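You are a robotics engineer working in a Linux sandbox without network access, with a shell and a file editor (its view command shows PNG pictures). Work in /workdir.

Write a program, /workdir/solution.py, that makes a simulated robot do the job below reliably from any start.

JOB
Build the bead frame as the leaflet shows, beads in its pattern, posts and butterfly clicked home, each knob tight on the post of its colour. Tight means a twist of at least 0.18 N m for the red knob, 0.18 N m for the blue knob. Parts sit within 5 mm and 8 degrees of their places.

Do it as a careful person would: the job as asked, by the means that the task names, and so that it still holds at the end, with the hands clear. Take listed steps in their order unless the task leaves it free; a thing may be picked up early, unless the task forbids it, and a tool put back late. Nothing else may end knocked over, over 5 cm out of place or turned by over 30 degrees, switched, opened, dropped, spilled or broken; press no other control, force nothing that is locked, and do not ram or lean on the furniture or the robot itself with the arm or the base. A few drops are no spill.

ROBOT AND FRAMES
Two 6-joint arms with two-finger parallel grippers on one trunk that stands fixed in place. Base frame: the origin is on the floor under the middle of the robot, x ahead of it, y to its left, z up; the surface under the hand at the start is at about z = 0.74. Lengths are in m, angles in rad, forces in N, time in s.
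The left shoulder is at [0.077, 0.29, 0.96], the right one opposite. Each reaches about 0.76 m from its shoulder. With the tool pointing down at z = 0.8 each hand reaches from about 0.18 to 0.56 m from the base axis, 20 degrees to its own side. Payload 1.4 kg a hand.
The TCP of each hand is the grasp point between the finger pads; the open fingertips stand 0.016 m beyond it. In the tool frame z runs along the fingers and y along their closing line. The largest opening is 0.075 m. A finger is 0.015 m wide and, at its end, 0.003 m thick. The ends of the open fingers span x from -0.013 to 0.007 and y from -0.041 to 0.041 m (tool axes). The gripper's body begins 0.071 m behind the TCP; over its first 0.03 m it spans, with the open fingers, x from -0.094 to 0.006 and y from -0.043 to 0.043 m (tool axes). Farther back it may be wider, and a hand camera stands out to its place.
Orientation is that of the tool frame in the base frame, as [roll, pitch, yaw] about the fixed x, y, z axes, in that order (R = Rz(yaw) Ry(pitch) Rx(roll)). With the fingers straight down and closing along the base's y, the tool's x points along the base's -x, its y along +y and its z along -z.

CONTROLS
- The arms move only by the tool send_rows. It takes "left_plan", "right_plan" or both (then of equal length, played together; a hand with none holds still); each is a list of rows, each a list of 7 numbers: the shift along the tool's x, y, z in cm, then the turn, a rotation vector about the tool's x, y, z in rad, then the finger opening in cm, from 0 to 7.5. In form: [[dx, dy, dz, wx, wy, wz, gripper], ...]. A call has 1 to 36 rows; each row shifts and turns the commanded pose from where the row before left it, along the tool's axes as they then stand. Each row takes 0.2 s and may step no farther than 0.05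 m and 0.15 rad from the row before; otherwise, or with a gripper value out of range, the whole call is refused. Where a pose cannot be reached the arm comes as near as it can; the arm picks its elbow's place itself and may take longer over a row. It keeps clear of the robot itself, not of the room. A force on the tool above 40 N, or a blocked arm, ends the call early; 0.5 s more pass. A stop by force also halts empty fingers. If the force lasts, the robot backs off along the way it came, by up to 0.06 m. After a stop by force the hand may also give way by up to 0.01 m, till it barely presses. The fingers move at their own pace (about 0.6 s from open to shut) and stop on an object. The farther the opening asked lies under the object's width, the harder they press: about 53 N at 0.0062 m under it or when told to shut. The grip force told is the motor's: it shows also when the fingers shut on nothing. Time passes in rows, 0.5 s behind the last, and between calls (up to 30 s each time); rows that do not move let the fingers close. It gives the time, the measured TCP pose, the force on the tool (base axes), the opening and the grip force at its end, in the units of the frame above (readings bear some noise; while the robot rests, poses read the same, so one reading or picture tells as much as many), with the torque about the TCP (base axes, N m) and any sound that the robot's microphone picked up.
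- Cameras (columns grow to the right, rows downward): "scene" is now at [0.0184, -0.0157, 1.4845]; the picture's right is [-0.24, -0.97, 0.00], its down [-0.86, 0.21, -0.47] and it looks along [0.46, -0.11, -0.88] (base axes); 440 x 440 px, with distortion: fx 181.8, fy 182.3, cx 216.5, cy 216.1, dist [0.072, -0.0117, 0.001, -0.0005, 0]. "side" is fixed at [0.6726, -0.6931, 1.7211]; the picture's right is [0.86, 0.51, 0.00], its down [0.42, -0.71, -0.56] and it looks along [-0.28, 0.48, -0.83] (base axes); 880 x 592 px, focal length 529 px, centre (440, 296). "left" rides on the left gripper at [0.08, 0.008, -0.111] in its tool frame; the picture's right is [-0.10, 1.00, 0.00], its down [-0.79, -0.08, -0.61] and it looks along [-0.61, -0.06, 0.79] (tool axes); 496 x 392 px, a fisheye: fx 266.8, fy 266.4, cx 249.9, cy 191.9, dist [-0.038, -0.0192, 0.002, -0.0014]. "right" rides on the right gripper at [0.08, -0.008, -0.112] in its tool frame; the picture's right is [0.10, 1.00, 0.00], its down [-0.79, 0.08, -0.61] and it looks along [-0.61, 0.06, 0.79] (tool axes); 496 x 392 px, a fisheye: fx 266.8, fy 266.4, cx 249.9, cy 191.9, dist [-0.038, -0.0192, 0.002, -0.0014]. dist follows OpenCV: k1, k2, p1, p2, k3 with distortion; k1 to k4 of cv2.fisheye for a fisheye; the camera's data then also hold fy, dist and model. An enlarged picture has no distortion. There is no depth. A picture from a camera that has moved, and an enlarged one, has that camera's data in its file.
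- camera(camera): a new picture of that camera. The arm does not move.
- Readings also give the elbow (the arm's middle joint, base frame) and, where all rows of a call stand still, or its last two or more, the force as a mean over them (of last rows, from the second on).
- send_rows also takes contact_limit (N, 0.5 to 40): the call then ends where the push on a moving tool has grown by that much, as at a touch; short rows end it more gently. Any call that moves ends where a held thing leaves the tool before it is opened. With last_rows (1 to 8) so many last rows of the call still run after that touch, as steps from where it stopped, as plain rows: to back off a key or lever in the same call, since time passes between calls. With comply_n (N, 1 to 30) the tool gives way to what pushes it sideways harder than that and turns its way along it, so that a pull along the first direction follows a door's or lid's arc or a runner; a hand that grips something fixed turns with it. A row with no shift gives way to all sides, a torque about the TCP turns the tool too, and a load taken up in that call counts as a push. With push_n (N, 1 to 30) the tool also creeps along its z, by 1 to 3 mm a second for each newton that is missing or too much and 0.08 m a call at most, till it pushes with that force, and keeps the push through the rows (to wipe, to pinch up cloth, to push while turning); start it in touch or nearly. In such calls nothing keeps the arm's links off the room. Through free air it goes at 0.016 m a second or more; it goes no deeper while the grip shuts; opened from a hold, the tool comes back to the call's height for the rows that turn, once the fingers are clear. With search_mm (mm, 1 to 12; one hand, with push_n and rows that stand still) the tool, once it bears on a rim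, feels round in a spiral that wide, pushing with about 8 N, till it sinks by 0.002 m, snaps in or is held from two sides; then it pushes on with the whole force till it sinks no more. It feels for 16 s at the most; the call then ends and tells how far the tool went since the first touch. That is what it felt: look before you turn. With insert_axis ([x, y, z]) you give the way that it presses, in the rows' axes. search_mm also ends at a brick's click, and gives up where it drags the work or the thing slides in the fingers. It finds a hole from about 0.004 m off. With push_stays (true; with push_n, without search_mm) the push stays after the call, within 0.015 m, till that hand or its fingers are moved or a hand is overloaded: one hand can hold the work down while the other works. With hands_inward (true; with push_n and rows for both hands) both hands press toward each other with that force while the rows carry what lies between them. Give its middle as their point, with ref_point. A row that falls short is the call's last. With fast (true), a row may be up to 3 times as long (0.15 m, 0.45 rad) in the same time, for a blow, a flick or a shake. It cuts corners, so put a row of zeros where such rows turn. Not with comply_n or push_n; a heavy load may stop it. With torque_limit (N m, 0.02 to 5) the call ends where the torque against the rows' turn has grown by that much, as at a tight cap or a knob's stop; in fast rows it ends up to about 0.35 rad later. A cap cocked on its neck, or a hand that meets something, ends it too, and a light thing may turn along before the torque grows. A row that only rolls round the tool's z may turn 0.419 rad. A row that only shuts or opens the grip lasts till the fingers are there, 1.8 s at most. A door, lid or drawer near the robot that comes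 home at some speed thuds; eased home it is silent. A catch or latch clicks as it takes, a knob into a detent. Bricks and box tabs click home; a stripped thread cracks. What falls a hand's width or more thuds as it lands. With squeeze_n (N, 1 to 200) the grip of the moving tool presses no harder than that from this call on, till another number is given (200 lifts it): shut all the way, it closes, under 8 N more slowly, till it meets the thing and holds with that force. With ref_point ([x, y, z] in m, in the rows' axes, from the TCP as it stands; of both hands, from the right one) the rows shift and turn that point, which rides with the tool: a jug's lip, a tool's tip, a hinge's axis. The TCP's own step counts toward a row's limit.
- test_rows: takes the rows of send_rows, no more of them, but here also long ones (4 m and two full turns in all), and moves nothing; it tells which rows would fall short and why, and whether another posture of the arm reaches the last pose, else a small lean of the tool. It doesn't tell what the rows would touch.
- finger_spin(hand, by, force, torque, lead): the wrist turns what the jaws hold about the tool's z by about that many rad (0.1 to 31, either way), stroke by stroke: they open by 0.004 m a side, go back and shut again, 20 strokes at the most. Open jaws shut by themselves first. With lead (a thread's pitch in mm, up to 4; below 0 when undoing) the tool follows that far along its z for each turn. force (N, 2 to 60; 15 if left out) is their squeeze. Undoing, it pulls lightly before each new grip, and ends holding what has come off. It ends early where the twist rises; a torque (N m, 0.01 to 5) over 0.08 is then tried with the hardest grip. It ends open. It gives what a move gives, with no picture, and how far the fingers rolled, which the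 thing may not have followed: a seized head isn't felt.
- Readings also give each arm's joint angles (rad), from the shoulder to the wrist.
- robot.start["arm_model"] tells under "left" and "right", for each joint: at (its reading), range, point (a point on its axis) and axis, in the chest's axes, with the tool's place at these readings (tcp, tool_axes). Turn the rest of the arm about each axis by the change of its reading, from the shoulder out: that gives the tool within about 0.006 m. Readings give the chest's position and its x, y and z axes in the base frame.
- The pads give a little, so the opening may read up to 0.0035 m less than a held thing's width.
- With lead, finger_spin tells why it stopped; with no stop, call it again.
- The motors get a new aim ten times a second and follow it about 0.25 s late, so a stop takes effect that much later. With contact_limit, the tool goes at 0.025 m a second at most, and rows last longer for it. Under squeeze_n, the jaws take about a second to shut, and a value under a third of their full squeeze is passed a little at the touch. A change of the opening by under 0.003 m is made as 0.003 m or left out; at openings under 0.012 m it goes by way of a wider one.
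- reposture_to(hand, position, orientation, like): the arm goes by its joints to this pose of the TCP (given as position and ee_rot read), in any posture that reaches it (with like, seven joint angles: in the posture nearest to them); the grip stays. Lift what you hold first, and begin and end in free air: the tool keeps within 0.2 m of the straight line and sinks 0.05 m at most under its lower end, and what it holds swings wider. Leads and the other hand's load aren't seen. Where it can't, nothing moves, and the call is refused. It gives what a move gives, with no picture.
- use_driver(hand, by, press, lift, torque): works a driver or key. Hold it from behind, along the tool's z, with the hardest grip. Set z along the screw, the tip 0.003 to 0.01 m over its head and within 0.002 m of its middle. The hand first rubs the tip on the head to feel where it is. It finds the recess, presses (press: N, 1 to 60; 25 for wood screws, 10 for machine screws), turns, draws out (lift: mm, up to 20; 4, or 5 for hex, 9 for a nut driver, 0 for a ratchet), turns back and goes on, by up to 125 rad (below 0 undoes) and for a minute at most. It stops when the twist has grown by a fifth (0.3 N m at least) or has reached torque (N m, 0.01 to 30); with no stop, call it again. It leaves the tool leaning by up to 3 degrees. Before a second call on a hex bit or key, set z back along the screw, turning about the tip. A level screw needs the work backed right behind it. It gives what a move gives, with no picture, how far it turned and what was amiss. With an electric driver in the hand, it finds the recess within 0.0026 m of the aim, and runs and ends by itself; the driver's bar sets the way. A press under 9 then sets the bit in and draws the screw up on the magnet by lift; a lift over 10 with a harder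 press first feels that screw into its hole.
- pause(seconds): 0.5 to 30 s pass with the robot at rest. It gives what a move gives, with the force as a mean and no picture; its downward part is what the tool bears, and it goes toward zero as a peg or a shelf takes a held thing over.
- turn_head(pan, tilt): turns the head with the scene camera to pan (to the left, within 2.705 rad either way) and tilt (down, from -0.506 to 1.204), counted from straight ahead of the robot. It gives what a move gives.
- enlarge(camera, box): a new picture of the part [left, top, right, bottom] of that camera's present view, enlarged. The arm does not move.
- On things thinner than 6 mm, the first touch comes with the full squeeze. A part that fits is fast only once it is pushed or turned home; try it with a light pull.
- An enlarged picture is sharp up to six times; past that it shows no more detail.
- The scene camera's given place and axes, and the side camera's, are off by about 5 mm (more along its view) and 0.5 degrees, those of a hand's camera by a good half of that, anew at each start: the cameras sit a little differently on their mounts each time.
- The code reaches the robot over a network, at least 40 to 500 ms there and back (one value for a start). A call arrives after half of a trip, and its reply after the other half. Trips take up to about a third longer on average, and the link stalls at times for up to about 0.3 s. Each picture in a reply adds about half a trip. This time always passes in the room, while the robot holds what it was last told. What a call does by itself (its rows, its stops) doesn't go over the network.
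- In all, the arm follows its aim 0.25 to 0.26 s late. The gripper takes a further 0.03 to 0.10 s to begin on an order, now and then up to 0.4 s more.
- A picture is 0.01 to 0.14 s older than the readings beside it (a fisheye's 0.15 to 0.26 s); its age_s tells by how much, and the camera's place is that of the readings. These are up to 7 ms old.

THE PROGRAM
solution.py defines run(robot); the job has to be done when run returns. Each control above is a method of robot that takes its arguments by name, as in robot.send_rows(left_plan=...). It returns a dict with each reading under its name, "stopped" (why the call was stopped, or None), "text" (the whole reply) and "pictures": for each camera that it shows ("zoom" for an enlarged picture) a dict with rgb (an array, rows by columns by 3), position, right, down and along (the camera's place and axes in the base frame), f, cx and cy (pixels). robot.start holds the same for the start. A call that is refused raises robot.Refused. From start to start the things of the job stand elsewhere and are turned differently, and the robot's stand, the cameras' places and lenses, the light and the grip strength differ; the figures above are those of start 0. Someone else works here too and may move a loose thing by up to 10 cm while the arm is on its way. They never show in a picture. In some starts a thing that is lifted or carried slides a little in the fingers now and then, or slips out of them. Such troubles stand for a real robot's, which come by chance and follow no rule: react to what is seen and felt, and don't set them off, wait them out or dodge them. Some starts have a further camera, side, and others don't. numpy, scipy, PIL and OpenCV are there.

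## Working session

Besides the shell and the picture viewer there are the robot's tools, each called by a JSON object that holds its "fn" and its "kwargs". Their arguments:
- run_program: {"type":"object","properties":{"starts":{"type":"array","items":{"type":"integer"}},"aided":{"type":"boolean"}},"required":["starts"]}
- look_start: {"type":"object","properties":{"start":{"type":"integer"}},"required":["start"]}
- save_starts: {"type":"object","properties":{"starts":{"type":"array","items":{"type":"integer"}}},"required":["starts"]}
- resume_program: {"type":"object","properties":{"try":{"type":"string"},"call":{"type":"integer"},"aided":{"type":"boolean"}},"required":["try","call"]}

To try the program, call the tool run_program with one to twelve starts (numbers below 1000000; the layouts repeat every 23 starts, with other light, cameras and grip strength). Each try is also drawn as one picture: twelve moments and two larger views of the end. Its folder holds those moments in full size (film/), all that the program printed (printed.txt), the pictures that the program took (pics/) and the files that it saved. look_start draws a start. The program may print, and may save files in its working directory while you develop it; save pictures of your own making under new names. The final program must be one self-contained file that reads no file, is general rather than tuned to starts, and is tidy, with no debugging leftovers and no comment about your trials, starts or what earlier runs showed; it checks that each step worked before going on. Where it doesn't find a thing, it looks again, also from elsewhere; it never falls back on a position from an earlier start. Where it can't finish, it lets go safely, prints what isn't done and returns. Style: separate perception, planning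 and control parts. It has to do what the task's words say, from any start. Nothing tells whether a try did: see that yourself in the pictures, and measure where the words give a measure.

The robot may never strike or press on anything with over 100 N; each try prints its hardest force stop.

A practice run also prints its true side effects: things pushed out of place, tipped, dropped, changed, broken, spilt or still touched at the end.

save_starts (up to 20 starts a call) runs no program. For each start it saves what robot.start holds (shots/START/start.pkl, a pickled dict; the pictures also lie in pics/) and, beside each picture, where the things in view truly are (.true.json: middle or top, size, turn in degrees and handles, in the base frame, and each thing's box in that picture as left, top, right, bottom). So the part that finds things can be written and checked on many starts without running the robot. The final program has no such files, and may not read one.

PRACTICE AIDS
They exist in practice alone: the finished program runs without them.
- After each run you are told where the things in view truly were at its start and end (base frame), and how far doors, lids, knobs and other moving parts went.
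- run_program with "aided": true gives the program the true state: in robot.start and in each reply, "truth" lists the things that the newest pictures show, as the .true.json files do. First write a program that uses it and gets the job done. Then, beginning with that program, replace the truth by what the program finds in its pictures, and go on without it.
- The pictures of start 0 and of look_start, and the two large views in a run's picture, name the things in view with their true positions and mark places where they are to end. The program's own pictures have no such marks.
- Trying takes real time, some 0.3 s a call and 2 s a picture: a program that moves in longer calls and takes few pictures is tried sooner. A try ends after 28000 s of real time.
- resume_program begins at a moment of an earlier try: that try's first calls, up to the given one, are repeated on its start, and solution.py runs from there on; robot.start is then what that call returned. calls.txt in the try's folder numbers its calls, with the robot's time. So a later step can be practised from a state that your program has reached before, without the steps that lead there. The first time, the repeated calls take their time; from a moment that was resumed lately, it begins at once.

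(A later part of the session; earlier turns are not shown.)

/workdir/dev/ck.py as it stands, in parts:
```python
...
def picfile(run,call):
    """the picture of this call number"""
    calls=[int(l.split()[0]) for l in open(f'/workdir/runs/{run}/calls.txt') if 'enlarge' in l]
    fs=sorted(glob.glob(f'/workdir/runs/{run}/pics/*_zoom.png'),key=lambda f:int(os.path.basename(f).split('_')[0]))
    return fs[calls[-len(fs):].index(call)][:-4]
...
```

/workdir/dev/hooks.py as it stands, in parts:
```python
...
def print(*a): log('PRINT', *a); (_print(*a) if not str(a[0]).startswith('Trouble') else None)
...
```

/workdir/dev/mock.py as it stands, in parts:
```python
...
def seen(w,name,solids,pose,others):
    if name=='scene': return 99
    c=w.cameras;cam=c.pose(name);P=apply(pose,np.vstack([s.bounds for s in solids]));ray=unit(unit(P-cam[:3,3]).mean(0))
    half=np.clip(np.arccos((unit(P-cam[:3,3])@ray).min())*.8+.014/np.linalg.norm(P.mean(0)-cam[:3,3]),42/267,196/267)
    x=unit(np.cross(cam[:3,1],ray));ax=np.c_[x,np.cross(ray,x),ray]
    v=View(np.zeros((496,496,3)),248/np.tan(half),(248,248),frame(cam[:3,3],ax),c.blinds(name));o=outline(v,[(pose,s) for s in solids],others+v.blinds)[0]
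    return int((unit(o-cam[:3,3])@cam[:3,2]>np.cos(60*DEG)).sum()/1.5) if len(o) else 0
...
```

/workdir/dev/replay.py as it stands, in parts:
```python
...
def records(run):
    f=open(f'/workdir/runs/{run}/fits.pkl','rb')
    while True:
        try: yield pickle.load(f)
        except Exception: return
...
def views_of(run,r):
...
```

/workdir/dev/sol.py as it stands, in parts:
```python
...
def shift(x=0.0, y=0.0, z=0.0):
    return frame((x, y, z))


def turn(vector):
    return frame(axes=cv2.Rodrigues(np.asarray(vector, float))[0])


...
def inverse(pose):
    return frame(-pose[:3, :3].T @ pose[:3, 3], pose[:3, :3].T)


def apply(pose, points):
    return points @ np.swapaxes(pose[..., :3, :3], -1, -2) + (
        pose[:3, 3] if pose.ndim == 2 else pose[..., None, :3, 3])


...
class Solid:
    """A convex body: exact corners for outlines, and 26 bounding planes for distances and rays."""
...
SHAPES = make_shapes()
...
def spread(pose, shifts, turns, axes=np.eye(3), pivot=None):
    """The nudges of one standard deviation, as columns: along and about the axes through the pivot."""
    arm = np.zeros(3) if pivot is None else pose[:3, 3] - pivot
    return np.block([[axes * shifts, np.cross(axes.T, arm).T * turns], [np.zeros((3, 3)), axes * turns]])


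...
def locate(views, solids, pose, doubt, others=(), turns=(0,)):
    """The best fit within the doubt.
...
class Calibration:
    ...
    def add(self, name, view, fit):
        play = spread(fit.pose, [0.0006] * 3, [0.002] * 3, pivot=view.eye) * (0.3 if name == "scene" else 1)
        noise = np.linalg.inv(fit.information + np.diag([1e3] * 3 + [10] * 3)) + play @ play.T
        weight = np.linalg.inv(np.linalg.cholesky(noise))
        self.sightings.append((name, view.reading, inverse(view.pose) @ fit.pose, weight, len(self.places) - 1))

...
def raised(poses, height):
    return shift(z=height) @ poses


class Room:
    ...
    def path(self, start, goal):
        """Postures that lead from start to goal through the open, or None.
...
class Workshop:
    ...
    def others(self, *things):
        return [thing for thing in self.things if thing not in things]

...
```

```bash
cd /workdir && cat dev/replay.py; sed -n 140,345p src/d_vision.py
```

```text
"""replay.py RUNGLOB kinds...: re-runs stored locate() calls with the present code"""
from ck import *
def records(run):
    f=open(f'/workdir/runs/{run}/fits.pkl','rb')
    while True:
        try: yield pickle.load(f)
        except Exception: return
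G={}
def views_of(run,r):
    out=[]
    for call,focal,middle,pose,blinds in r['views']:
        f=picfile(run,call);rgb=np.array(Image.open(f+'.png').convert('RGB'))
        name='scene' if rgb.shape[0]==440 else 'left' if json.load(open(f+'.json')).get('camera',None)=='left' else None
        if name is None:
            tool=blinds[0][0];name=min(('left','right'),key=lambda h:np.linalg.norm((inverse(tool)@pose)[1,3]-(.008 if h=='left' else -.008)))
        if (run,name) not in G: G[run,name]=white_balance(name,{'rgb':np.array(Image.open(f'/workdir/runs/{run}/pics/000_{name}.png').convert('RGB'))})
        out.append(View(rgb*G[run,name],focal,middle,pose,[(p,Solid(*s)) for p,s in blinds]))
    return out
def solids_of(r):
    if r['solids']: return [Solid(*s) for _,s in r['solids']]
    return SHAPES[r['kind']].details
def again(run,r): return locate(views_of(run,r),solids_of(r),r['pose'],r['doubt'],[(p,Solid(*s)) for p,s in r['others']],r['turns'])
if __name__=='__main__':
    for d in sorted(glob.glob(f'/workdir/runs/{sys.argv[1]}*')):
        run=os.path.basename(d)
        for r in records(run):
            if any(k in r['kind'] for k in sys.argv[2:]):
                f=again(run,r);z=lambda p:apply(p,SHAPES[r['kind']].corners)[:,2].min()
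                print(run[9:],r['views'][0][0],r['kind'],f"mer {r['merit']:.2f}->{f.merit:.2f} n {f.seen:.0f} z {z(r['fit']):.4f}->{z(f.pose):.4f}",mm(difference(f.pose,r['fit'])))
    return covered


def within(polygon, pixels):
    """Which of the pixels lie inside the convex polygon."""
    sides, offsets = np.roll(polygon, -1, 0) - polygon, pixels[:, None] - polygon
    return (sides[:, 0] * offsets[..., 1] > sides[:, 1] * offsets[..., 0]).all(1)


def stitch(views, axes, focal, middle, size):
    """Joins views from one place into a single view with the given axes and lens."""
    joined = View(np.zeros((8, 8, 3)), focal, middle, frame(views[0].eye, axes))
    rgb, best = np.zeros(size[::-1] + (3,), np.float32), np.zeros(size[::-1], np.float32)
    for view in views:
        warp = joined.lens @ axes.T @ view.pose[:3, :3] @ np.linalg.inv(view.lens)
        inset = cv2.distanceTransform(view.valid.astype(np.uint8), cv2.DIST_L1, 3)
        tile, weight = cv2.warpPerspective(view.rgb, warp, size), cv2.warpPerspective(inset, warp, size)
        shared = (weight > 1) & (best > 1)
        if shared.sum() > 200:
            tile *= np.median(rgb[shared].sum(1) / (tile[shared].sum(1) + 1))
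        better = weight > best
        rgb[better], best[better] = tile[better], weight[better]
    return View(rgb, focal, middle, joined.pose, views[0].blinds, best > 1)


def spread(pose, shifts, turns, axes=np.eye(3), pivot=None):
    """The nudges of one standard deviation, as columns: along and about the axes through the pivot."""
    arm = np.zeros(3) if pivot is None else pose[:3, 3] - pivot
    return np.block([[axes * shifts, np.cross(axes.T, arm).T * turns], [np.zeros((3, 3)), axes * turns]])


def outline(view, bodies, others):
    """Visible points on the outlines of the coloured bodies: places, pixels, outward normals, colours, and sheens.

    Lacquer mirrors the room where it is seen aslant. Such a sheen is likely at the far rim of a top, and may lie at any
    rim that has the colour a little farther in.
    """
    found, polygons = [], [view.silhouette(*body) for body in bodies]
    for pose, solid in bodies:
        corners = view.corners(pose, solid)
        if solid.colour is None or len(corners) < 3:
            continue
        depth, pixels = view.local(corners)[:, 2], view.pixels(corners)
        ring = cv2.convexHull(pixels.astype(np.float32), returnPoints=False)[:, 0]
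        a, b = ring, np.roll(ring, -1)
        sides = pixels[b] - pixels[a]
        ends = np.cumsum(np.linalg.norm(sides, axis=1))
        places = np.linspace(0, ends[-1], int(np.clip(ends[-1] / 5, 40, 4000)), endpoint=False) + 0.5
        i = np.minimum(np.searchsorted(ends, places), len(ring) - 1)
        t = 1 - (ends[i] - places) / np.linalg.norm(sides[i], axis=1)
        t = (t * depth[a[i]] / (t * depth[a[i]] + (1 - t) * depth[b[i]]))[:, None]
        points = corners[a[i]] * (1 - t) + corners[b[i]] * t
        shown = np.flatnonzero(sample(view.valid, view.pixels(points)) > 0.99)
        i, points = (column[shown[::len(shown) // 200 + 1]] for column in (i, points))
        nearer = points + unit(view.eye - points) * 0.002 * (solid.colour == "dark")
        clear = ~hidden(view.eye, nearer, [body for body in bodies if body[1].colour != solid.colour], 0.0003)
        clear &= ~hidden(view.eye, points, others, 0.001)
        clear &= ~hidden(view.eye, view.eye + 4 * (points - view.eye), [body for body in others if body[1].colour == solid.colour], 0.001)
        for (_, other), polygon in zip(bodies, polygons):
            if other is not solid and other.colour == solid.colour:
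                clear &= ~within(polygon, view.pixels(points))
        normals = unit(np.c_[sides[i, 1], -sides[i, 0]])
        upward = ((view.pixels(points + 0.001 * Z) - view.pixels(points)) * normals).sum(1) > 0
        sheens = np.zeros(len(points), bool)
        if solid.colour in LACQUERS:
            inner = sample(view.rgb, view.pixels(points) - normals * 0.004 * view.focal / depth.mean())
            sheens = upward & (points[:, 2] > corners[:, 2].max() - 0.007) | (tint(inner, solid.colour) > 0.5)
        found.append((points[clear], normals[clear], np.full(clear.sum(), solid.colour), sheens[clear]))
    if not found:
        return np.zeros((0, 3)), np.zeros((0, 2)), np.zeros((0, 2)), np.zeros(0, str), np.zeros(0, bool)
    points, *rest = (np.concatenate(column) for column in zip(*found))
    return points, view.pixels(points), *rest


def nearest_edges(view, pixels, normals, colours, sheens, reach):
    """How far along each normal the colour ends at an edge (nan where there is none), and what each finding is worth.

    Under a sheen any edge will do. A finding is worth little where glare or gloom may hide the true edge.
    """
    span = int(2 * reach) + 1
    steps = np.arange(-span - 3, span + 4.0)
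    strips = sample(view.rgb, pixels[:, None] + normals[:, None] * steps[:, None])
    light = strips.mean(2)
    inside = np.clip(2 - 2.7 * light / (light.max(1, keepdims=True) + 1), 0, 1)
    for colour in set(colours) - {"dark"}:
        inside[colours == colour] = tint(strips[colours == colour], colour)
    contrast = np.linalg.norm(strips[:, 2:] - strips[:, :-2], axis=2)[:, 1:-1]
    merit = np.minimum(contrast[:, 1:-1], 40) * np.clip(inside[:, :-6] - inside[:, 6:], SHEEN * sheens[:, None], 1)
    steps, row = steps[3:-3], np.arange(len(pixels))
    j = np.argmax(merit * np.exp(-(steps / (2 * reach)) ** 2), 1)
    good = merit[row, j] > 4
    for _ in range(2):
        j = np.clip(j + np.argmax(contrast[row[:, None], j[:, None] + np.arange(3)], 1) - 1, 0, len(steps) - 1)
    before, peak, after = contrast[row[:, None], j[:, None] + np.arange(3)].T
    offsets = steps[j] + np.clip(0.5 * (before - after) / np.minimum(before - 2 * peak + after, -1e-3), -1, 1)
    within = light[:, span - 2:span + 2]
    blank = (within.max(1) < GLOOM) | (within.min(1) > GLARE)
    light = light[row[:, None], j[:, None] + np.array([0, 3, 5, 6])]
    glare = light[:, 1:].max(1) > np.maximum(GLARE, 1.15 * light[:, 0])
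    return np.where(good, offsets, np.nan), np.where(np.where(good, glare, blank) & (colours != "dark"), 0.2, 1.0)


class Fit:
    """A fitted pose. support is the share of the visible outline that lies on edges.

    firmness is the same share with each point counted by its say in the pose, so that the end of a rod weighs as much
    as a side. loose is the nudge that moves the points without an edge by a pixel, and the others least.
    """

    def __init__(self, pose, seen, support=0.0, firmness=0.0, information=np.zeros((6, 6)), loose=np.zeros(6)):
        self.pose, self.seen, self.support, self.information, self.loose = pose, seen, support, information, loose
        self.merit = (support + firmness) / 2


def fit_outline(views, solids, pose, doubt, others=(), reach=6.0, start=None):
    """Refines the pose of solids that is known to within doubt (see spread), from their edges in the views.

    Further unknowns for each view let the whole outline swell or shrink a little, as blur and shading make it, and shift
    within the view's play.
    """
    prior, pose = pose, pose if start is None else start
    amount = np.r_[np.linalg.lstsq(doubt, difference(pose, prior), rcond=None)[0], np.zeros(3 * len(views))]
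    corners = apply(pose, np.vstack([solid.bounds for solid in solids]))
    blockers = [view.near(list(others) + view.blinds, corners, 3 * reach) for view in views]
    for reach in [reach * 0.6 ** i for i in range(12) if reach * 0.6 ** i > 1.6] + [1.5, 1.2]:
        rows = [np.zeros((0, len(amount) + 4))]
        for k, view in enumerate(views):
            points, pixels, normals, colours, sheens = outline(view, [(pose, solid) for solid in solids], blockers[k])
            if len(points) >= 6:
                scale = view.focal / view.local(points)[:, 2].mean()
                own = np.c_[np.full(len(points), np.hypot(0.25, 0.00012 * scale)), normals * view.play * scale]
                own = np.kron(np.eye(len(views))[k], own)
                offsets, worth = nearest_edges(view, pixels + normals * (own @ amount[6:, None]), normals, colours, sheens, reach)
                slopes = np.einsum("ni,nij->nj", normals, view.slopes(points, pose[:3, 3]))
                share = min(1, 20 / max(worth @ np.isfinite(offsets), 1))
                rows.append(np.c_[slopes, own, np.tile((scale, share), (len(points), 1)), worth, offsets])
        rows = np.vstack(rows)
        slopes, (scales, shares, worth, offsets) = rows[:, :-4], rows[:, -4:].T
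        if np.isfinite(offsets).sum() < 6:
            return Fit(pose, worth.sum())
        offsets, effects = np.nan_to_num(offsets, nan=1e6), np.c_[slopes[:, :6] @ doubt, slopes[:, 6:]]
        trust, step = shares * worth ** 2 / ((0.25 * reach) ** 2 + (0.0001 * scales) ** 2), np.zeros(len(amount))
        for i in range(6):
            errors = offsets - effects @ step
            weights = trust / (1 + (errors / (reach * max(0.5, 2 - i / 2) + 0.0001 * scales)) ** 2) ** 2
            normal = effects.T @ (effects * weights[:, None]) + np.eye(len(amount))
            step = np.linalg.solve(normal, effects.T @ (weights * offsets) - amount)
        amount = amount + step
        pose = nudged(prior, doubt @ amount[:6])
    whole = slopes.T @ (slopes * weights[:, None])
    information = whole[:6, :6] - whole[:6, 6:] @ np.linalg.solve(whole[6:, 6:] + np.eye(3 * len(views)), whole[6:, :6])
    on_edge, swollen = np.abs(errors) < 1.0 + 0.0004 * scales, 0.1 * max(0, np.abs(amount[6::3]).max() - 3)
    normal = effects.T @ (effects * trust[:, None]) + np.eye(len(amount))
    say = trust * (effects * np.linalg.solve(normal, effects.T).T).sum(1)
    loose = eigh(effects.T @ (effects * (trust * ~on_edge)[:, None]), normal)[1][:, -1]
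    return Fit(pose, worth.sum(), worth @ on_edge / worth.sum() - swollen, say @ on_edge / say.sum() - swollen, information,
               doubt @ loose[:6] / max(np.abs(effects @ loose).max(), 1e-6))


def paint(size, polygon, value, image=None):
    image = np.zeros(tuple(size[::-1]), np.float32) if image is None else image
    return cv2.fillConvexPoly(image, np.round(np.clip(polygon, -9000, 9000) * 8).astype(np.int32), value, cv2.LINE_8, 3)


def rough_match(view, solids, pose, doubt, others=()):
    """The pose, shifted within its doubt to where the colours in the picture suit it best."""
    corners = apply(pose, np.vstack([solid.corners for solid in solids]))
    slopes = view.slopes(corners.mean(0)[None], pose[:3, 3])[0] @ doubt
    scale, cover = 160 / view.size.max(), slopes @ slopes.T
    size = np.ceil(view.size * scale).astype(int)
    pad = int(np.clip(3.5 * np.sqrt(cover.trace()) * scale, 3, 70))
    known = cv2.resize(view.valid, tuple(size), interpolation=cv2.INTER_AREA)
    for body in view.blinds:
        paint(size, view.silhouette(*body) * scale, 0, known)
    masks = {}
    for solid in solids:
        if solid.colour in TINTS:
            masks[solid.colour] = paint(size, view.silhouette(pose, solid) * scale, 1, masks.get(solid.colour))
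    whole = np.max(list(masks.values()), axis=0)
    merit = 0
    for colour, mask in masks.items():
        evidence = cv2.resize(view.tint(colour), tuple(size), interpolation=cv2.INTER_AREA) - 0.4
        for other in others:
            if other[1].colour == colour:
                paint(size, view.silhouette(*other) * scale, 0, evidence)
        rim = cv2.dilate(mask, np.ones((7, 7))) * (1 - whole)
        merit = merit + cv2.matchTemplate(np.pad(evidence * known, pad), mask - rim, cv2.TM_CCORR)
    moves = np.stack(np.meshgrid(*[np.arange(-pad, pad + 1)] * 2), -1) / scale
    oddness = np.einsum("abi,ij,abj->ab", moves, np.linalg.inv(cover + np.eye(2)), moves)
    best = np.unravel_index(np.argmax(merit / max(whole.sum(), 1) - 0.004 * oddness), merit.shape)
    return nudged(pose, doubt @ slopes.T @ np.linalg.solve(cover + np.eye(2), moves[best]))


def locate(views, solids, pose, doubt, others=(), turns=(0,)):
    """The best fit within the doubt.

    It starts from the pose's rough match or the pose itself, also turned about its z, and then from places along the
    way that the edges found so far leave open.
    """
    reach, best = max(6, views[0].reach(pose)), None
    for start, angle in itertools.product((rough_match(views[0], solids, pose, doubt, others), pose), turns):
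        fit = fit_outline(views, solids, pose @ turn(Z * angle), doubt, others, reach, start @ turn(Z * angle))
        if best is None or fit.merit > best.merit:
            best, prior = fit, pose @ turn(Z * angle)
        if best.merit > 0.88:
            return best
```

```bash
cd /workdir && cat > dev/t52.py <<'EOF'
from replay import *
import sol; sol.log=lambda *a:None; sol.mm=lambda d:''
for d in sorted(glob.glob('/workdir/runs/04[013]_*')+glob.glob('/workdir/runs/039_*')):
    run=os.path.basename(d); R=[r for r in records(run) if r['kind']=='stand']; seen=set(); out=[]
    for r in R:
        c=r['views'][0][0]
        if c in seen or not r['others'] or len(r['others'])>6: continue
        seen.add(c); view=views_of(run,r)[0]; others=[(p,Solid(*s)) for p,s in r['others']]; rest=r['pose']; S=SHAPES['stand'].solids
        part=others[0][0]; foot=min((apply(part,(0,0,z)) for z in (0,0.162 if len(others)==1 else 0)),key=lambda p:p[2])
        x=apply(inverse(rest),foot)[0]; far=-np.sign(x)*0.105; hole=np.array([x,0,0])
        h=0.034
        fits=[locate([view],S,rest,spread(rest,[.003]*3,[.01]*3,pivot=foot),others)]
        for pose in (raised(rest,h), *(rest@shift(far)@turn(Y*hh/(far-x))@shift(-far) for hh in (h*.75,h*.4))):
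            fits.append(locate([view],S,pose,spread(pose,[.003]*3,[.05]*3,pivot=foot),others))
        lifts=[(apply(f.pose,hole)-apply(rest,hole))[2]*1000 for f in fits]
        if fits[0].merit<0.88 or max(f.merit for f,l in zip(fits,lifts) if l>6 or f is fits[1])>0.7: out.append(f"\n   {c} {len(others)} x{x:.2f} "+' '.join(f'{f.merit:.2f}/{l:.0f}' for f,l in zip(fits,lifts))+f' n{fits[0].seen:.0f}')
    print(run,len(seen),*out)
EOF
cd dev && PYTHONPATH=.:$PYTHONPATH OMP_NUM_THREADS=1 timeout 560 python3 t52.py
```

```text
039_start101 7 
   263 1 x0.06 0.92/-0 0.68/23 0.72/18 0.92/1 n146 
   355 1 x-0.06 0.98/0 0.57/25 0.78/12 1.00/2 n141 
   416 3 x0.08 0.32/5 0.99/37 1.00/33 1.00/32 n138 
   446 2 x0.08 0.78/1 0.60/25 0.66/19 0.77/4 n165 
   496 2 x0.02 0.86/1 0.45/23 0.54/16 0.85/1 n168
039_start103 4 
   281 1 x0.00 0.94/1 0.93/1 0.27/16 0.93/1 n169 
   372 1 x-0.07 1.00/1 0.69/9 0.77/14 1.00/2 n143 
   625 6 x-0.07 1.00/3 1.00/5 0.99/6 1.00/4 n177
039_start104 3 
   241 1 x0.07 0.88/-0 0.63/25 0.70/22 0.85/4 n106
039_start107 6 
   292 1 x-0.06 0.84/2 0.57/25 0.79/6 0.82/4 n153 
   342 1 x-0.00 0.86/1 0.87/2 0.42/22 0.86/1 n179 
   413 1 x0.07 0.77/1 0.25/32 0.42/26 0.79/4 n120 
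   462 2 x0.08 0.81/1 0.59/25 0.63/21 0.80/3 n168 
   520 2 x0.01 0.85/2 0.30/28 0.56/13 0.87/2 n181 
   727 6 x-0.07 0.93/2 0.81/18 0.89/12 0.99/5 n98
040_start116 3 
   268 1 x0.00 0.88/0 0.91/1 0.26/22 0.88/1 n175 
   310 1 x0.07 0.94/-0 0.78/5 0.97/2 0.95/1 n166
040_start119 6 
   228 1 x0.00 0.85/0 0.56/17 0.33/18 0.86/0 n162 
   266 1 x-0.07 0.83/0 0.58/23 0.82/6 0.82/2 n156 
   311 1 x0.07 0.98/1 0.68/23 0.70/19 0.97/2 n126 
   749 2 x0.08 0.70/1 0.52/27 0.54/23 0.69/4 n156 
   809 2 x0.01 0.82/3 0.27/30 0.45/16 0.81/3 n168 
   1536 6 x-0.07 1.00/3 0.97/6 0.98/6 1.00/5 n179
040_start120 6 
   268 1 x0.00 0.95/0 0.92/1 0.53/16 0.93/1 n159 
   675 3 x-0.07 0.96/1 0.81/6 0.94/4 0.96/3 n153
040_start124 5 
   264 1 x0.06 0.87/-0 0.59/27 0.64/19 0.90/1 n179 
   357 1 x-0.07 0.99/1 0.95/4 0.98/4 0.99/3 n138 
   741 2 x0.08 0.76/2 0.36/30 0.72/10 0.72/4 n168 
   798 2 x0.02 0.80/2 0.42/17 0.43/21 0.80/2 n168
040_start126 6 
   341 1 x0.06 0.93/-0 0.71/23 0.74/16 0.94/2 n107 
   391 1 x-0.07 0.97/0 0.67/22 0.71/17 0.97/2 n190 
   868 2 x0.02 0.88/2 0.42/30 0.53/18 0.88/2 n166 
   1538 6 x-0.05 1.00/1 0.39/34 0.77/7 0.91/3 n175
040_start127 5 
   322 1 x-0.07 0.97/-1 0.80/11 0.97/6 0.99/3 n128 
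   686 2 x-0.08 0.79/-1 0.39/23 0.61/20 0.81/1 n169 
   737 2 x-0.01 0.82/-1 0.32/22 0.29/14 0.82/-1 n182
040_start130 5 
   283 1 x-0.06 0.83/2 0.55/23 0.81/5 0.82/3 n157 
   348 1 x0.00 0.84/2 0.36/34 0.24/25 0.69/5 n173 
   409 1 x0.07 0.89/2 0.73/17 0.77/12 0.88/4 n145 
   793 2 x0.08 0.79/1 0.55/26 0.63/19 0.80/3 n166 
   851 2 x0.01 0.85/1 0.29/28 0.55/13 0.86/1 n177
040_start132 7 
   209 1 x0.06 0.82/0 0.47/28 0.60/8 0.82/1 n98 
   300 1 x-0.07 0.87/0 0.53/24 0.79/8 0.90/2 n123 
   884 2 x0.08 0.22/-0 0.73/34 0.72/32 0.68/24 n153 
   926 2 x0.07 0.82/1 0.53/24 0.65/19 0.81/3 n145 
   997 2 x0.02 0.85/-1 0.45/24 0.55/16 0.85/-1 n170
041_start139 6 
   229 1 x-0.06 0.77/-0 0.38/29 0.55/19 0.70/7 n114 
   310 1 x0.07 0.89/1 0.67/18 0.88/7 0.90/2 n147 
   665 2 x0.07 0.66/1 0.49/22 0.42/26 0.68/6 n138 
   716 2 x0.02 0.81/1 0.38/26 0.35/19 0.79/1 n181 
   1300 6 x-0.06 0.92/2 0.81/17 0.42/26 0.94/5 n98
041_start147 6 
   245 1 x0.07 0.93/1 0.71/23 0.79/16 0.95/4 n115 
   329 1 x-0.07 0.99/1 0.82/9 0.90/8 0.98/3 n132 
   709 2 x-0.08 0.77/0 0.54/25 0.56/21 0.77/3 n160 
   763 2 x-0.01 0.84/-0 0.29/27 0.55/15 0.82/0 n163 
   1429 6 x0.07 1.00/0 0.38/33 0.88/6 1.00/2 n177
041_start150 6 
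   728 2 x-0.08 0.82/0 0.34/25 0.59/20 0.81/2 n166 
   779 2 x-0.02 0.87/0 0.33/29 0.31/17 0.87/1 n181 
   1454 6 x0.06 0.92/0 0.77/17 0.81/13 0.92/3 n98
041_start153 6 
   299 1 x-0.07 0.85/1 0.58/23 0.64/16 0.84/2 n164 
   343 1 x-0.00 0.93/1 0.93/1 0.44/21 0.93/1 n175 
   420 1 x0.06 0.85/1 0.46/31 0.48/26 0.85/3 n112 
   798 2 x0.08 0.20/7 0.84/34 0.67/33 0.76/25 n142 
   826 2 x0.08 0.77/1 0.54/26 0.58/22 0.78/3 n163 
   879 2 x0.02 0.84/1 0.28/28 0.54/14 0.85/1 n181
043_start138 4 
   248 1 x0.00 0.91/0 0.90/1 0.28/22 0.89/0 n167 
   660 2 x0.08 0.73/2 0.55/26 0.56/22 0.73/4 n157
043_start140 6 
   142 1 x0.07 0.91/-0 0.66/22 0.72/17 0.91/2 n134 
   189 1 x0.00 0.95/-1 0.94/-0 0.47/16 0.94/-0 n172 
   326 1 x-0.07 0.98/-0 0.71/20 0.76/15 0.97/1 n147 
   694 2 x0.08 0.79/1 0.43/28 0.61/23 0.76/4 n152
043_start141 6 
   258 1 x0.06 0.66/-2 0.33/32 0.41/22 0.64/-1 n141 
   309 1 x0.00 0.73/-1 0.29/30 0.40/3 0.72/3 n110 
   351 1 x-0.07 0.70/-0 0.35/30 0.46/14 0.80/2 n69 
   710 2 x-0.08 0.67/0 0.39/25 0.63/14 0.65/4 n121 
   757 2 x-0.01 0.79/-1 0.24/33 0.47/14 0.76/-0 n170 
   1407 6 x0.07 0.87/-1 0.51/31 0.60/25 0.83/4 n93
043_start144 4 
   258 1 x-0.06 0.93/1 0.71/24 0.71/19 0.93/3 n111 
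   459 1 x0.07 1.00/0 0.87/15 1.00/5 0.98/3 n126 
   1038 2 x-0.08 0.81/1 0.48/25 0.56/21 0.79/3 n181
043_start145 6 
   193 1 x-0.06 0.83/1 0.56/28 0.54/23 0.80/2 n101 
   324 1 x0.07 0.78/2 0.27/33 0.35/19 0.77/3 n76 
   780 2 x0.08 0.20/1 0.81/28 0.83/27 0.81/24 n159 
   820 2 x0.07 0.74/-0 0.50/25 0.56/20 0.74/2 n165 
   874 2 x0.01 0.80/-1 0.26/29 0.50/15 0.79/0 n167
043_start146 4 
   145 1 x0.07 0.84/-2 0.57/25 0.63/19 0.82/1 n144 
   253 1 x-0.06 0.87/-2 0.38/29 0.45/20 0.85/-1 n188
043_start148 5 
   220 1 x0.06 0.87/-0 0.58/25 0.48/24 0.86/0 n184 
   317 1 x-0.07 0.84/-0 0.31/31 0.86/4 0.85/2 n107 
   723 2 x0.07 0.77/1 0.51/27 0.70/15 0.77/3 n157 
   776 2 x0.00 0.79/3 0.30/32 0.41/19 0.48/3 n169
043_start151 6 
   415 1 x0.07 1.00/1 0.94/7 0.99/6 1.00/4 n106 
   776 2 x0.08 0.77/0 0.56/24 0.61/19 0.79/4 n125 
   857 2 x0.01 0.87/-1 0.41/25 0.55/13 0.86/-0 n180 
   1609 6 x-0.06 0.86/-1 0.44/27 0.45/22 0.81/4 n72
```

```bash
cd /workdir && ls runs/043_start138 | grep -E "^[a-z]0(6[5-9]|7[0-9])" | tr '\n' ' '; ls runs/043_start138/film | tr '\n' ' '; sed -n '/plan.*red post/,+40p' runs/043_start138/log.txt | cut -c1-220 | grep -v "  fit\|refine\|miss\|bear\|click" | head -20; cat dev/mont.py | head -5; cd dev; PYTHONPATH=.:$PYTHONPATH python3 -c "
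from ck import *
print(picfile('043_start138',660), picfile('043_start138',653), picfile('043_start138',663))"
```

```text
f0650_redpost.jpg f0653_redpost.jpg f0660_stand.jpg f0663_redpost.jpg f0665_base.jpg f0667_redpost.jpg f0692_redpost.jpg f0694_base.jpg f0696_redpost.jpg f0717_redpost.jpg f0720_redpost.jpg f0734_base.jpg f0738_redpost.jpg f0742_bluepost.jpg f0752_base.jpg f0757_bluepost.jpg f0760_bluepost.jpg f0769_bluepost.jpg f0771_base.jpg f0774_bluepost.jpg r0664_redpost.jpg r0668_redpost.jpg r0673_base.jpg r0677_base.jpg r0681_base.jpg r0685_base.jpg r0693_redpost.jpg r0697_redpost.jpg r0702_base.jpg r0706_base.jpg r0737_base.jpg r0761_bluepost.jpg r0770_bluepost.jpg r0772_base.jpg r0775_bluepost.jpg r0779_base.jpg r0782_base.jpg r0786_base.jpg r0789_base.jpg t0752_top.jpg 00_0s.png 01_49s.png 02_130s.png 03_222s.png 04_363s.png 05_559s.png 06_781s.png 07_1047s.png 08_1288s.png 09_1587s.png 10_1966s.png 11_2387s.png [645 760s]   plan right red post [ 0.524 -0.454  0.842] slant 20 cost 0.3 to [0.28  0.139 0.763]
[645 760s] take right
[660 781s] hover right red post
[666 786s]   head view (2.1 -0.9 1.5 | 0.0 -0.0 -0.0) 0.96 166.0
[687 801s] LEARNED [ 0.4617 -4.0746  8.    ]
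[695 804s]   head view (2.5 -0.2 1.5 | 0.0 -0.0 -0.0) 0.98 176.0
[712 820s] press_home red post
import sys
from PIL import Image, ImageDraw
def mont(fs,out='/tmp/m1.png',cols=3,h=496,labels=None):
    ims=[(Image.open(f).convert('RGB') if isinstance(f,str) else Image.fromarray(f)) for f in fs]
    ims=[im.resize((int(im.width*h/im.height),h),Image.LANCZOS) for im in ims]
/workdir/runs/043_start138/pics/703_zoom /workdir/runs/043_start138/pics/696_zoom /workdir/runs/043_start138/pics/707_zoom
```

```bash
cd /workdir/runs/043_start138 && python3 ../../dev/mont.py 3 420 f0660_stand.jpg f0663_redpost.jpg f0667_redpost.jpg film/06_781s.png t0752_top.jpg f0653_redpost.jpg
```

```text
(no output)
```

View /tmp/m1.png

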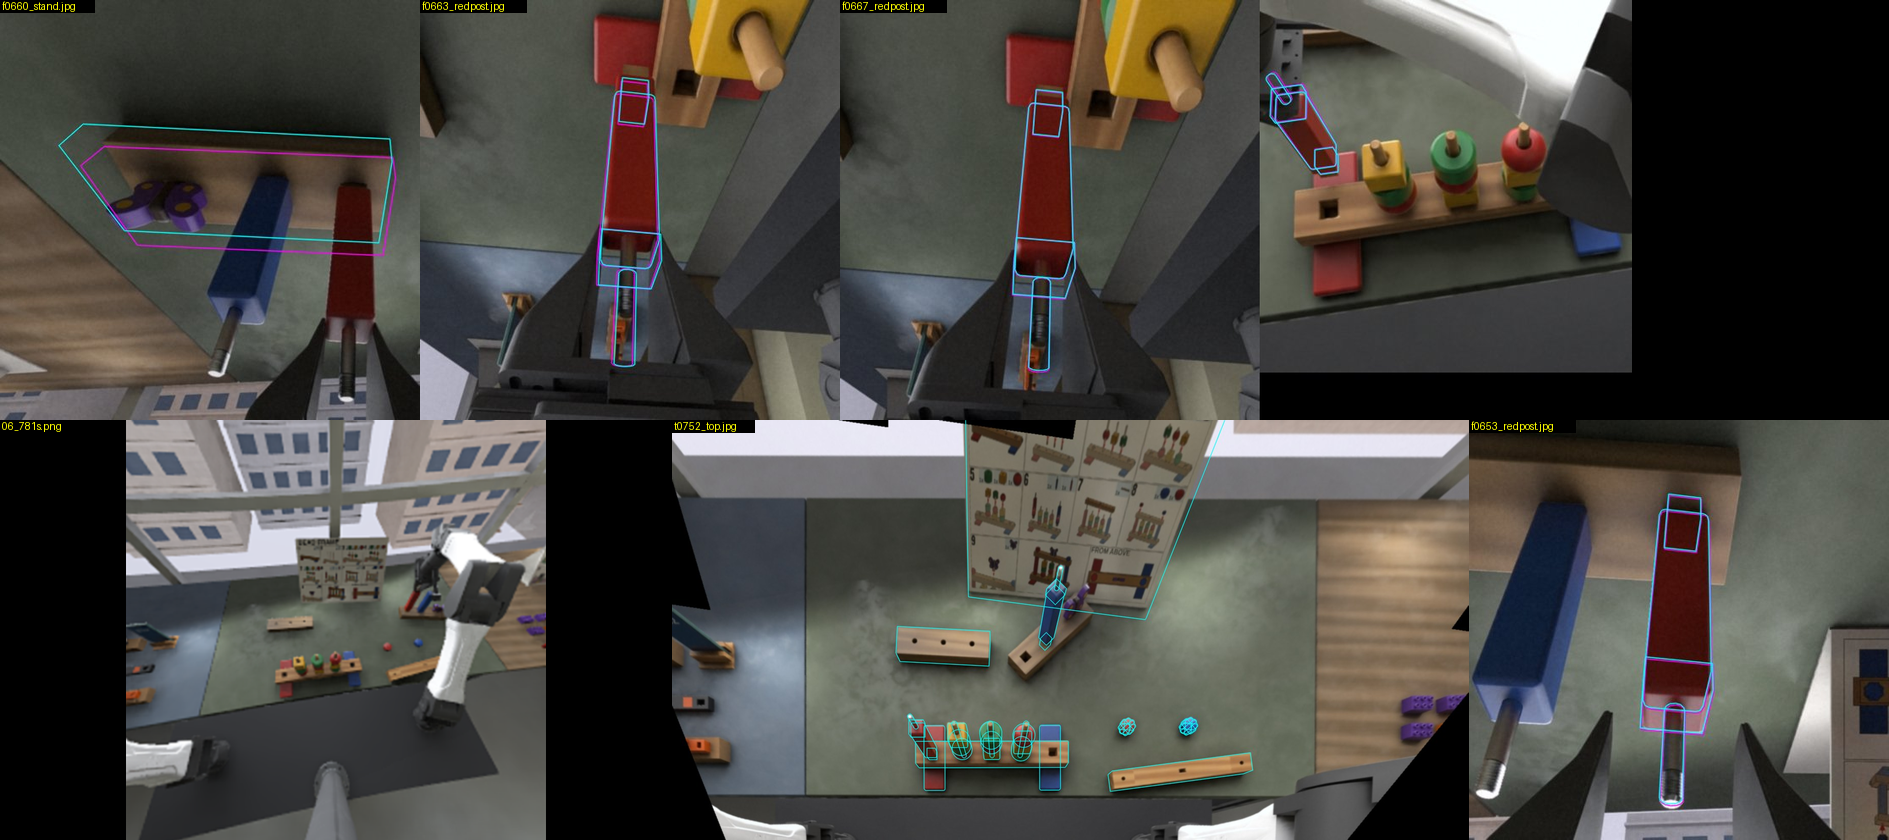

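```bash
cd /workdir && for r in runs/04[013]_*; do awk -v r=${r:5} '/BUILD/{k=$5" "$6} /hover/{s=""} /bear/{s=s" "$4","$5","$6} /LEARNED/{print r,$1,k,s,"=>",$4,$5,$6,$7; s=""}' $r/log.txt; done | sed 's/_start//; s/(//g' | cut -c1-200
```

```text
040119 [938 red knob  0.3,0.7,14.2 0.3,0.8,13.9 0.3,0.9,12.9 => [-0.3853 1.0381 2.3714] 
040119 [966 red knob  0.8,-0.2,11.8 0.7,0.3,11.7 0.8,0.9,10.7 => [-0.4127 1.113 2.54 ]
040120 [702 red post  -2.2,-0.4,20.4 -2.5,-0.4,20.2 => [-0.0429 0.6976 -1.2555] 
040120 [903 red knob  -0.4,-0.2,11.2 -0.4,-0.4,11.5 0.0,-0.9,10.9 => [-0.0113 -0.0189 0.0399] 
040124 [833 blue post  -1.7,-0.5,17.7 -2.4,-0.1,16.1 -2.3,-0.2,14.8 -2.2,0.0,14.3 -2.4,0.1,11.3 -2.2,-0.3,9.5 -2.4,-0.1,8.3 -2.4,0.2,7.1 -2.6,-0.0,6.5 => [ 3.1008 0.2799 -7.2049]
040126 [810 red post  -0.7,-1.8,19.0 -0.7,-1.6,18.9 => [-0.111 1.5464 -2.5698] 
040130 [879 blue post  1.4,6.0,25.5 1.4,7.1,25.5 => [ 0.2104 -2.1894 3.9555]
040132 [947 red post  3.0,0.3,19.7 4.5,-0.1,19.3 => [ 1.6608 0.0263 -2.2186]
041153 [372 rod   -0.1,0.3,17.2 0.2,0.1,17.3 => [ 2.631 1.261 -5.2182]
043138 [687 red post  1.5,4.9,30.3 => [ 0.4617 -4.0746 8.
043140 [211 rod   11.0,-2.6,16.6 11.2,-2.6,16.6 20.5,-3.9,15.3 => [ 3.4186 -0.6151 -5.9403]
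043140 [236 rod   8.0,-2.2,11.5 10.0,-2.0,10.8 14.5,-3.2,10.0 => [ 8. -1.746 -8.
043140 [261 rod   7.9,-1.0,13.3 9.8,-2.0,13.1 14.8,-2.6,11.9 => [ 7.9503 -1.7262 -8.
043144 [279 rod   4.4,0.1,18.0 9.6,-1.5,17.8 => [ 2.6828 -0.1522 -4.6973]
043144 [304 rod   7.1,0.3,16.1 9.3,-0.2,16.0 16.6,-0.3,14.7 => [ 4.0836 -0.2491 -6.4686]
043144 [331 rod   9.6,0.6,13.8 12.1,0.4,13.6 17.5,0.4,12.7 => [ 8. -0.3505 -8.
043144 [357 rod   6.1,0.5,10.5 8.0,0.9,10.8 14.1,0.8,9.6 => [ 8. -0.6785 -8.
043144 [1111 red post  4.2,0.7,19.3 4.8,0.9,19.2 => [ 2.4877 0.1151 -2.3305]
043144 [1131 red post  3.9,-1.5,19.0 4.9,-1.5,18.9 => [ 2.9389 0.1862 -2.6384]
043144 [1157 red post  3.1,-2.8,16.7 4.8,-2.7,16.6 16.4,-1.5,16.2 => [ 5.8619 0.2922 -4.8668]
043144 [1183 red post  -0.7,0.6,14.5 -0.1,0.3,14.2 0.3,0.3,14.4 => [ 8. 0.891 -7.2519]
043144 [1310 red post  1.4,-5.0,16.0 1.4,-7.0,16.1 => [ 0.0787 -4.5202 -5.3662]
043144 [1361 red post  0.7,-2.9,28.4 => [0.3783 5.6918 6.8888] 
043144 [1387 red post  -34.6,36.3,30.9 => [-0.7898 7.789 8. ]
043145 [223 rod   0.8,-0.7,19.4 1.3,-1.6,19.5 => [ 0.5827 -1.6733 -2.9937]
043151 [322 rod   7.4,-3.4,18.4 7.8,-3.6,18.4 => [ 3.2075 -1.0742 -4.0915]
043151 [350 rod   9.0,-2.1,18.0 10.7,-2.1,18.0 => [ 4.1336 -1.4161 -4.4948]
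043151 [371 rod   6.0,-1.4,15.9 7.8,-2.2,15.6 12.7,-3.8,14.9 => [ 7.1289 -2.2338 -6.8623]
043151 [803 red post  -1.7,0.4,18.8 -1.1,5.5,17.6 -1.0,5.5,17.8 => [-0.0551 2.3252 -3.6534] 
043151 [1259 blue knob  0.1,0.9,13.4 -0.3,1.5,13.4 0.8,0.0,12.2 => [-0.2459 0.8561 1.876 ]
043151 [1287 blue knob  0.1,0.0,11.3 -0.2,0.5,11.2 1.0,-0.2,10.3 => [-0.1992 0.7036 1.5466] 
043151 [1309 blue knob  0.2,-0.1,12.1 -0.1,0.4,12.0 -0.6,1.9,11.6 => [-0.2834 0.9495 2.0287] 
```

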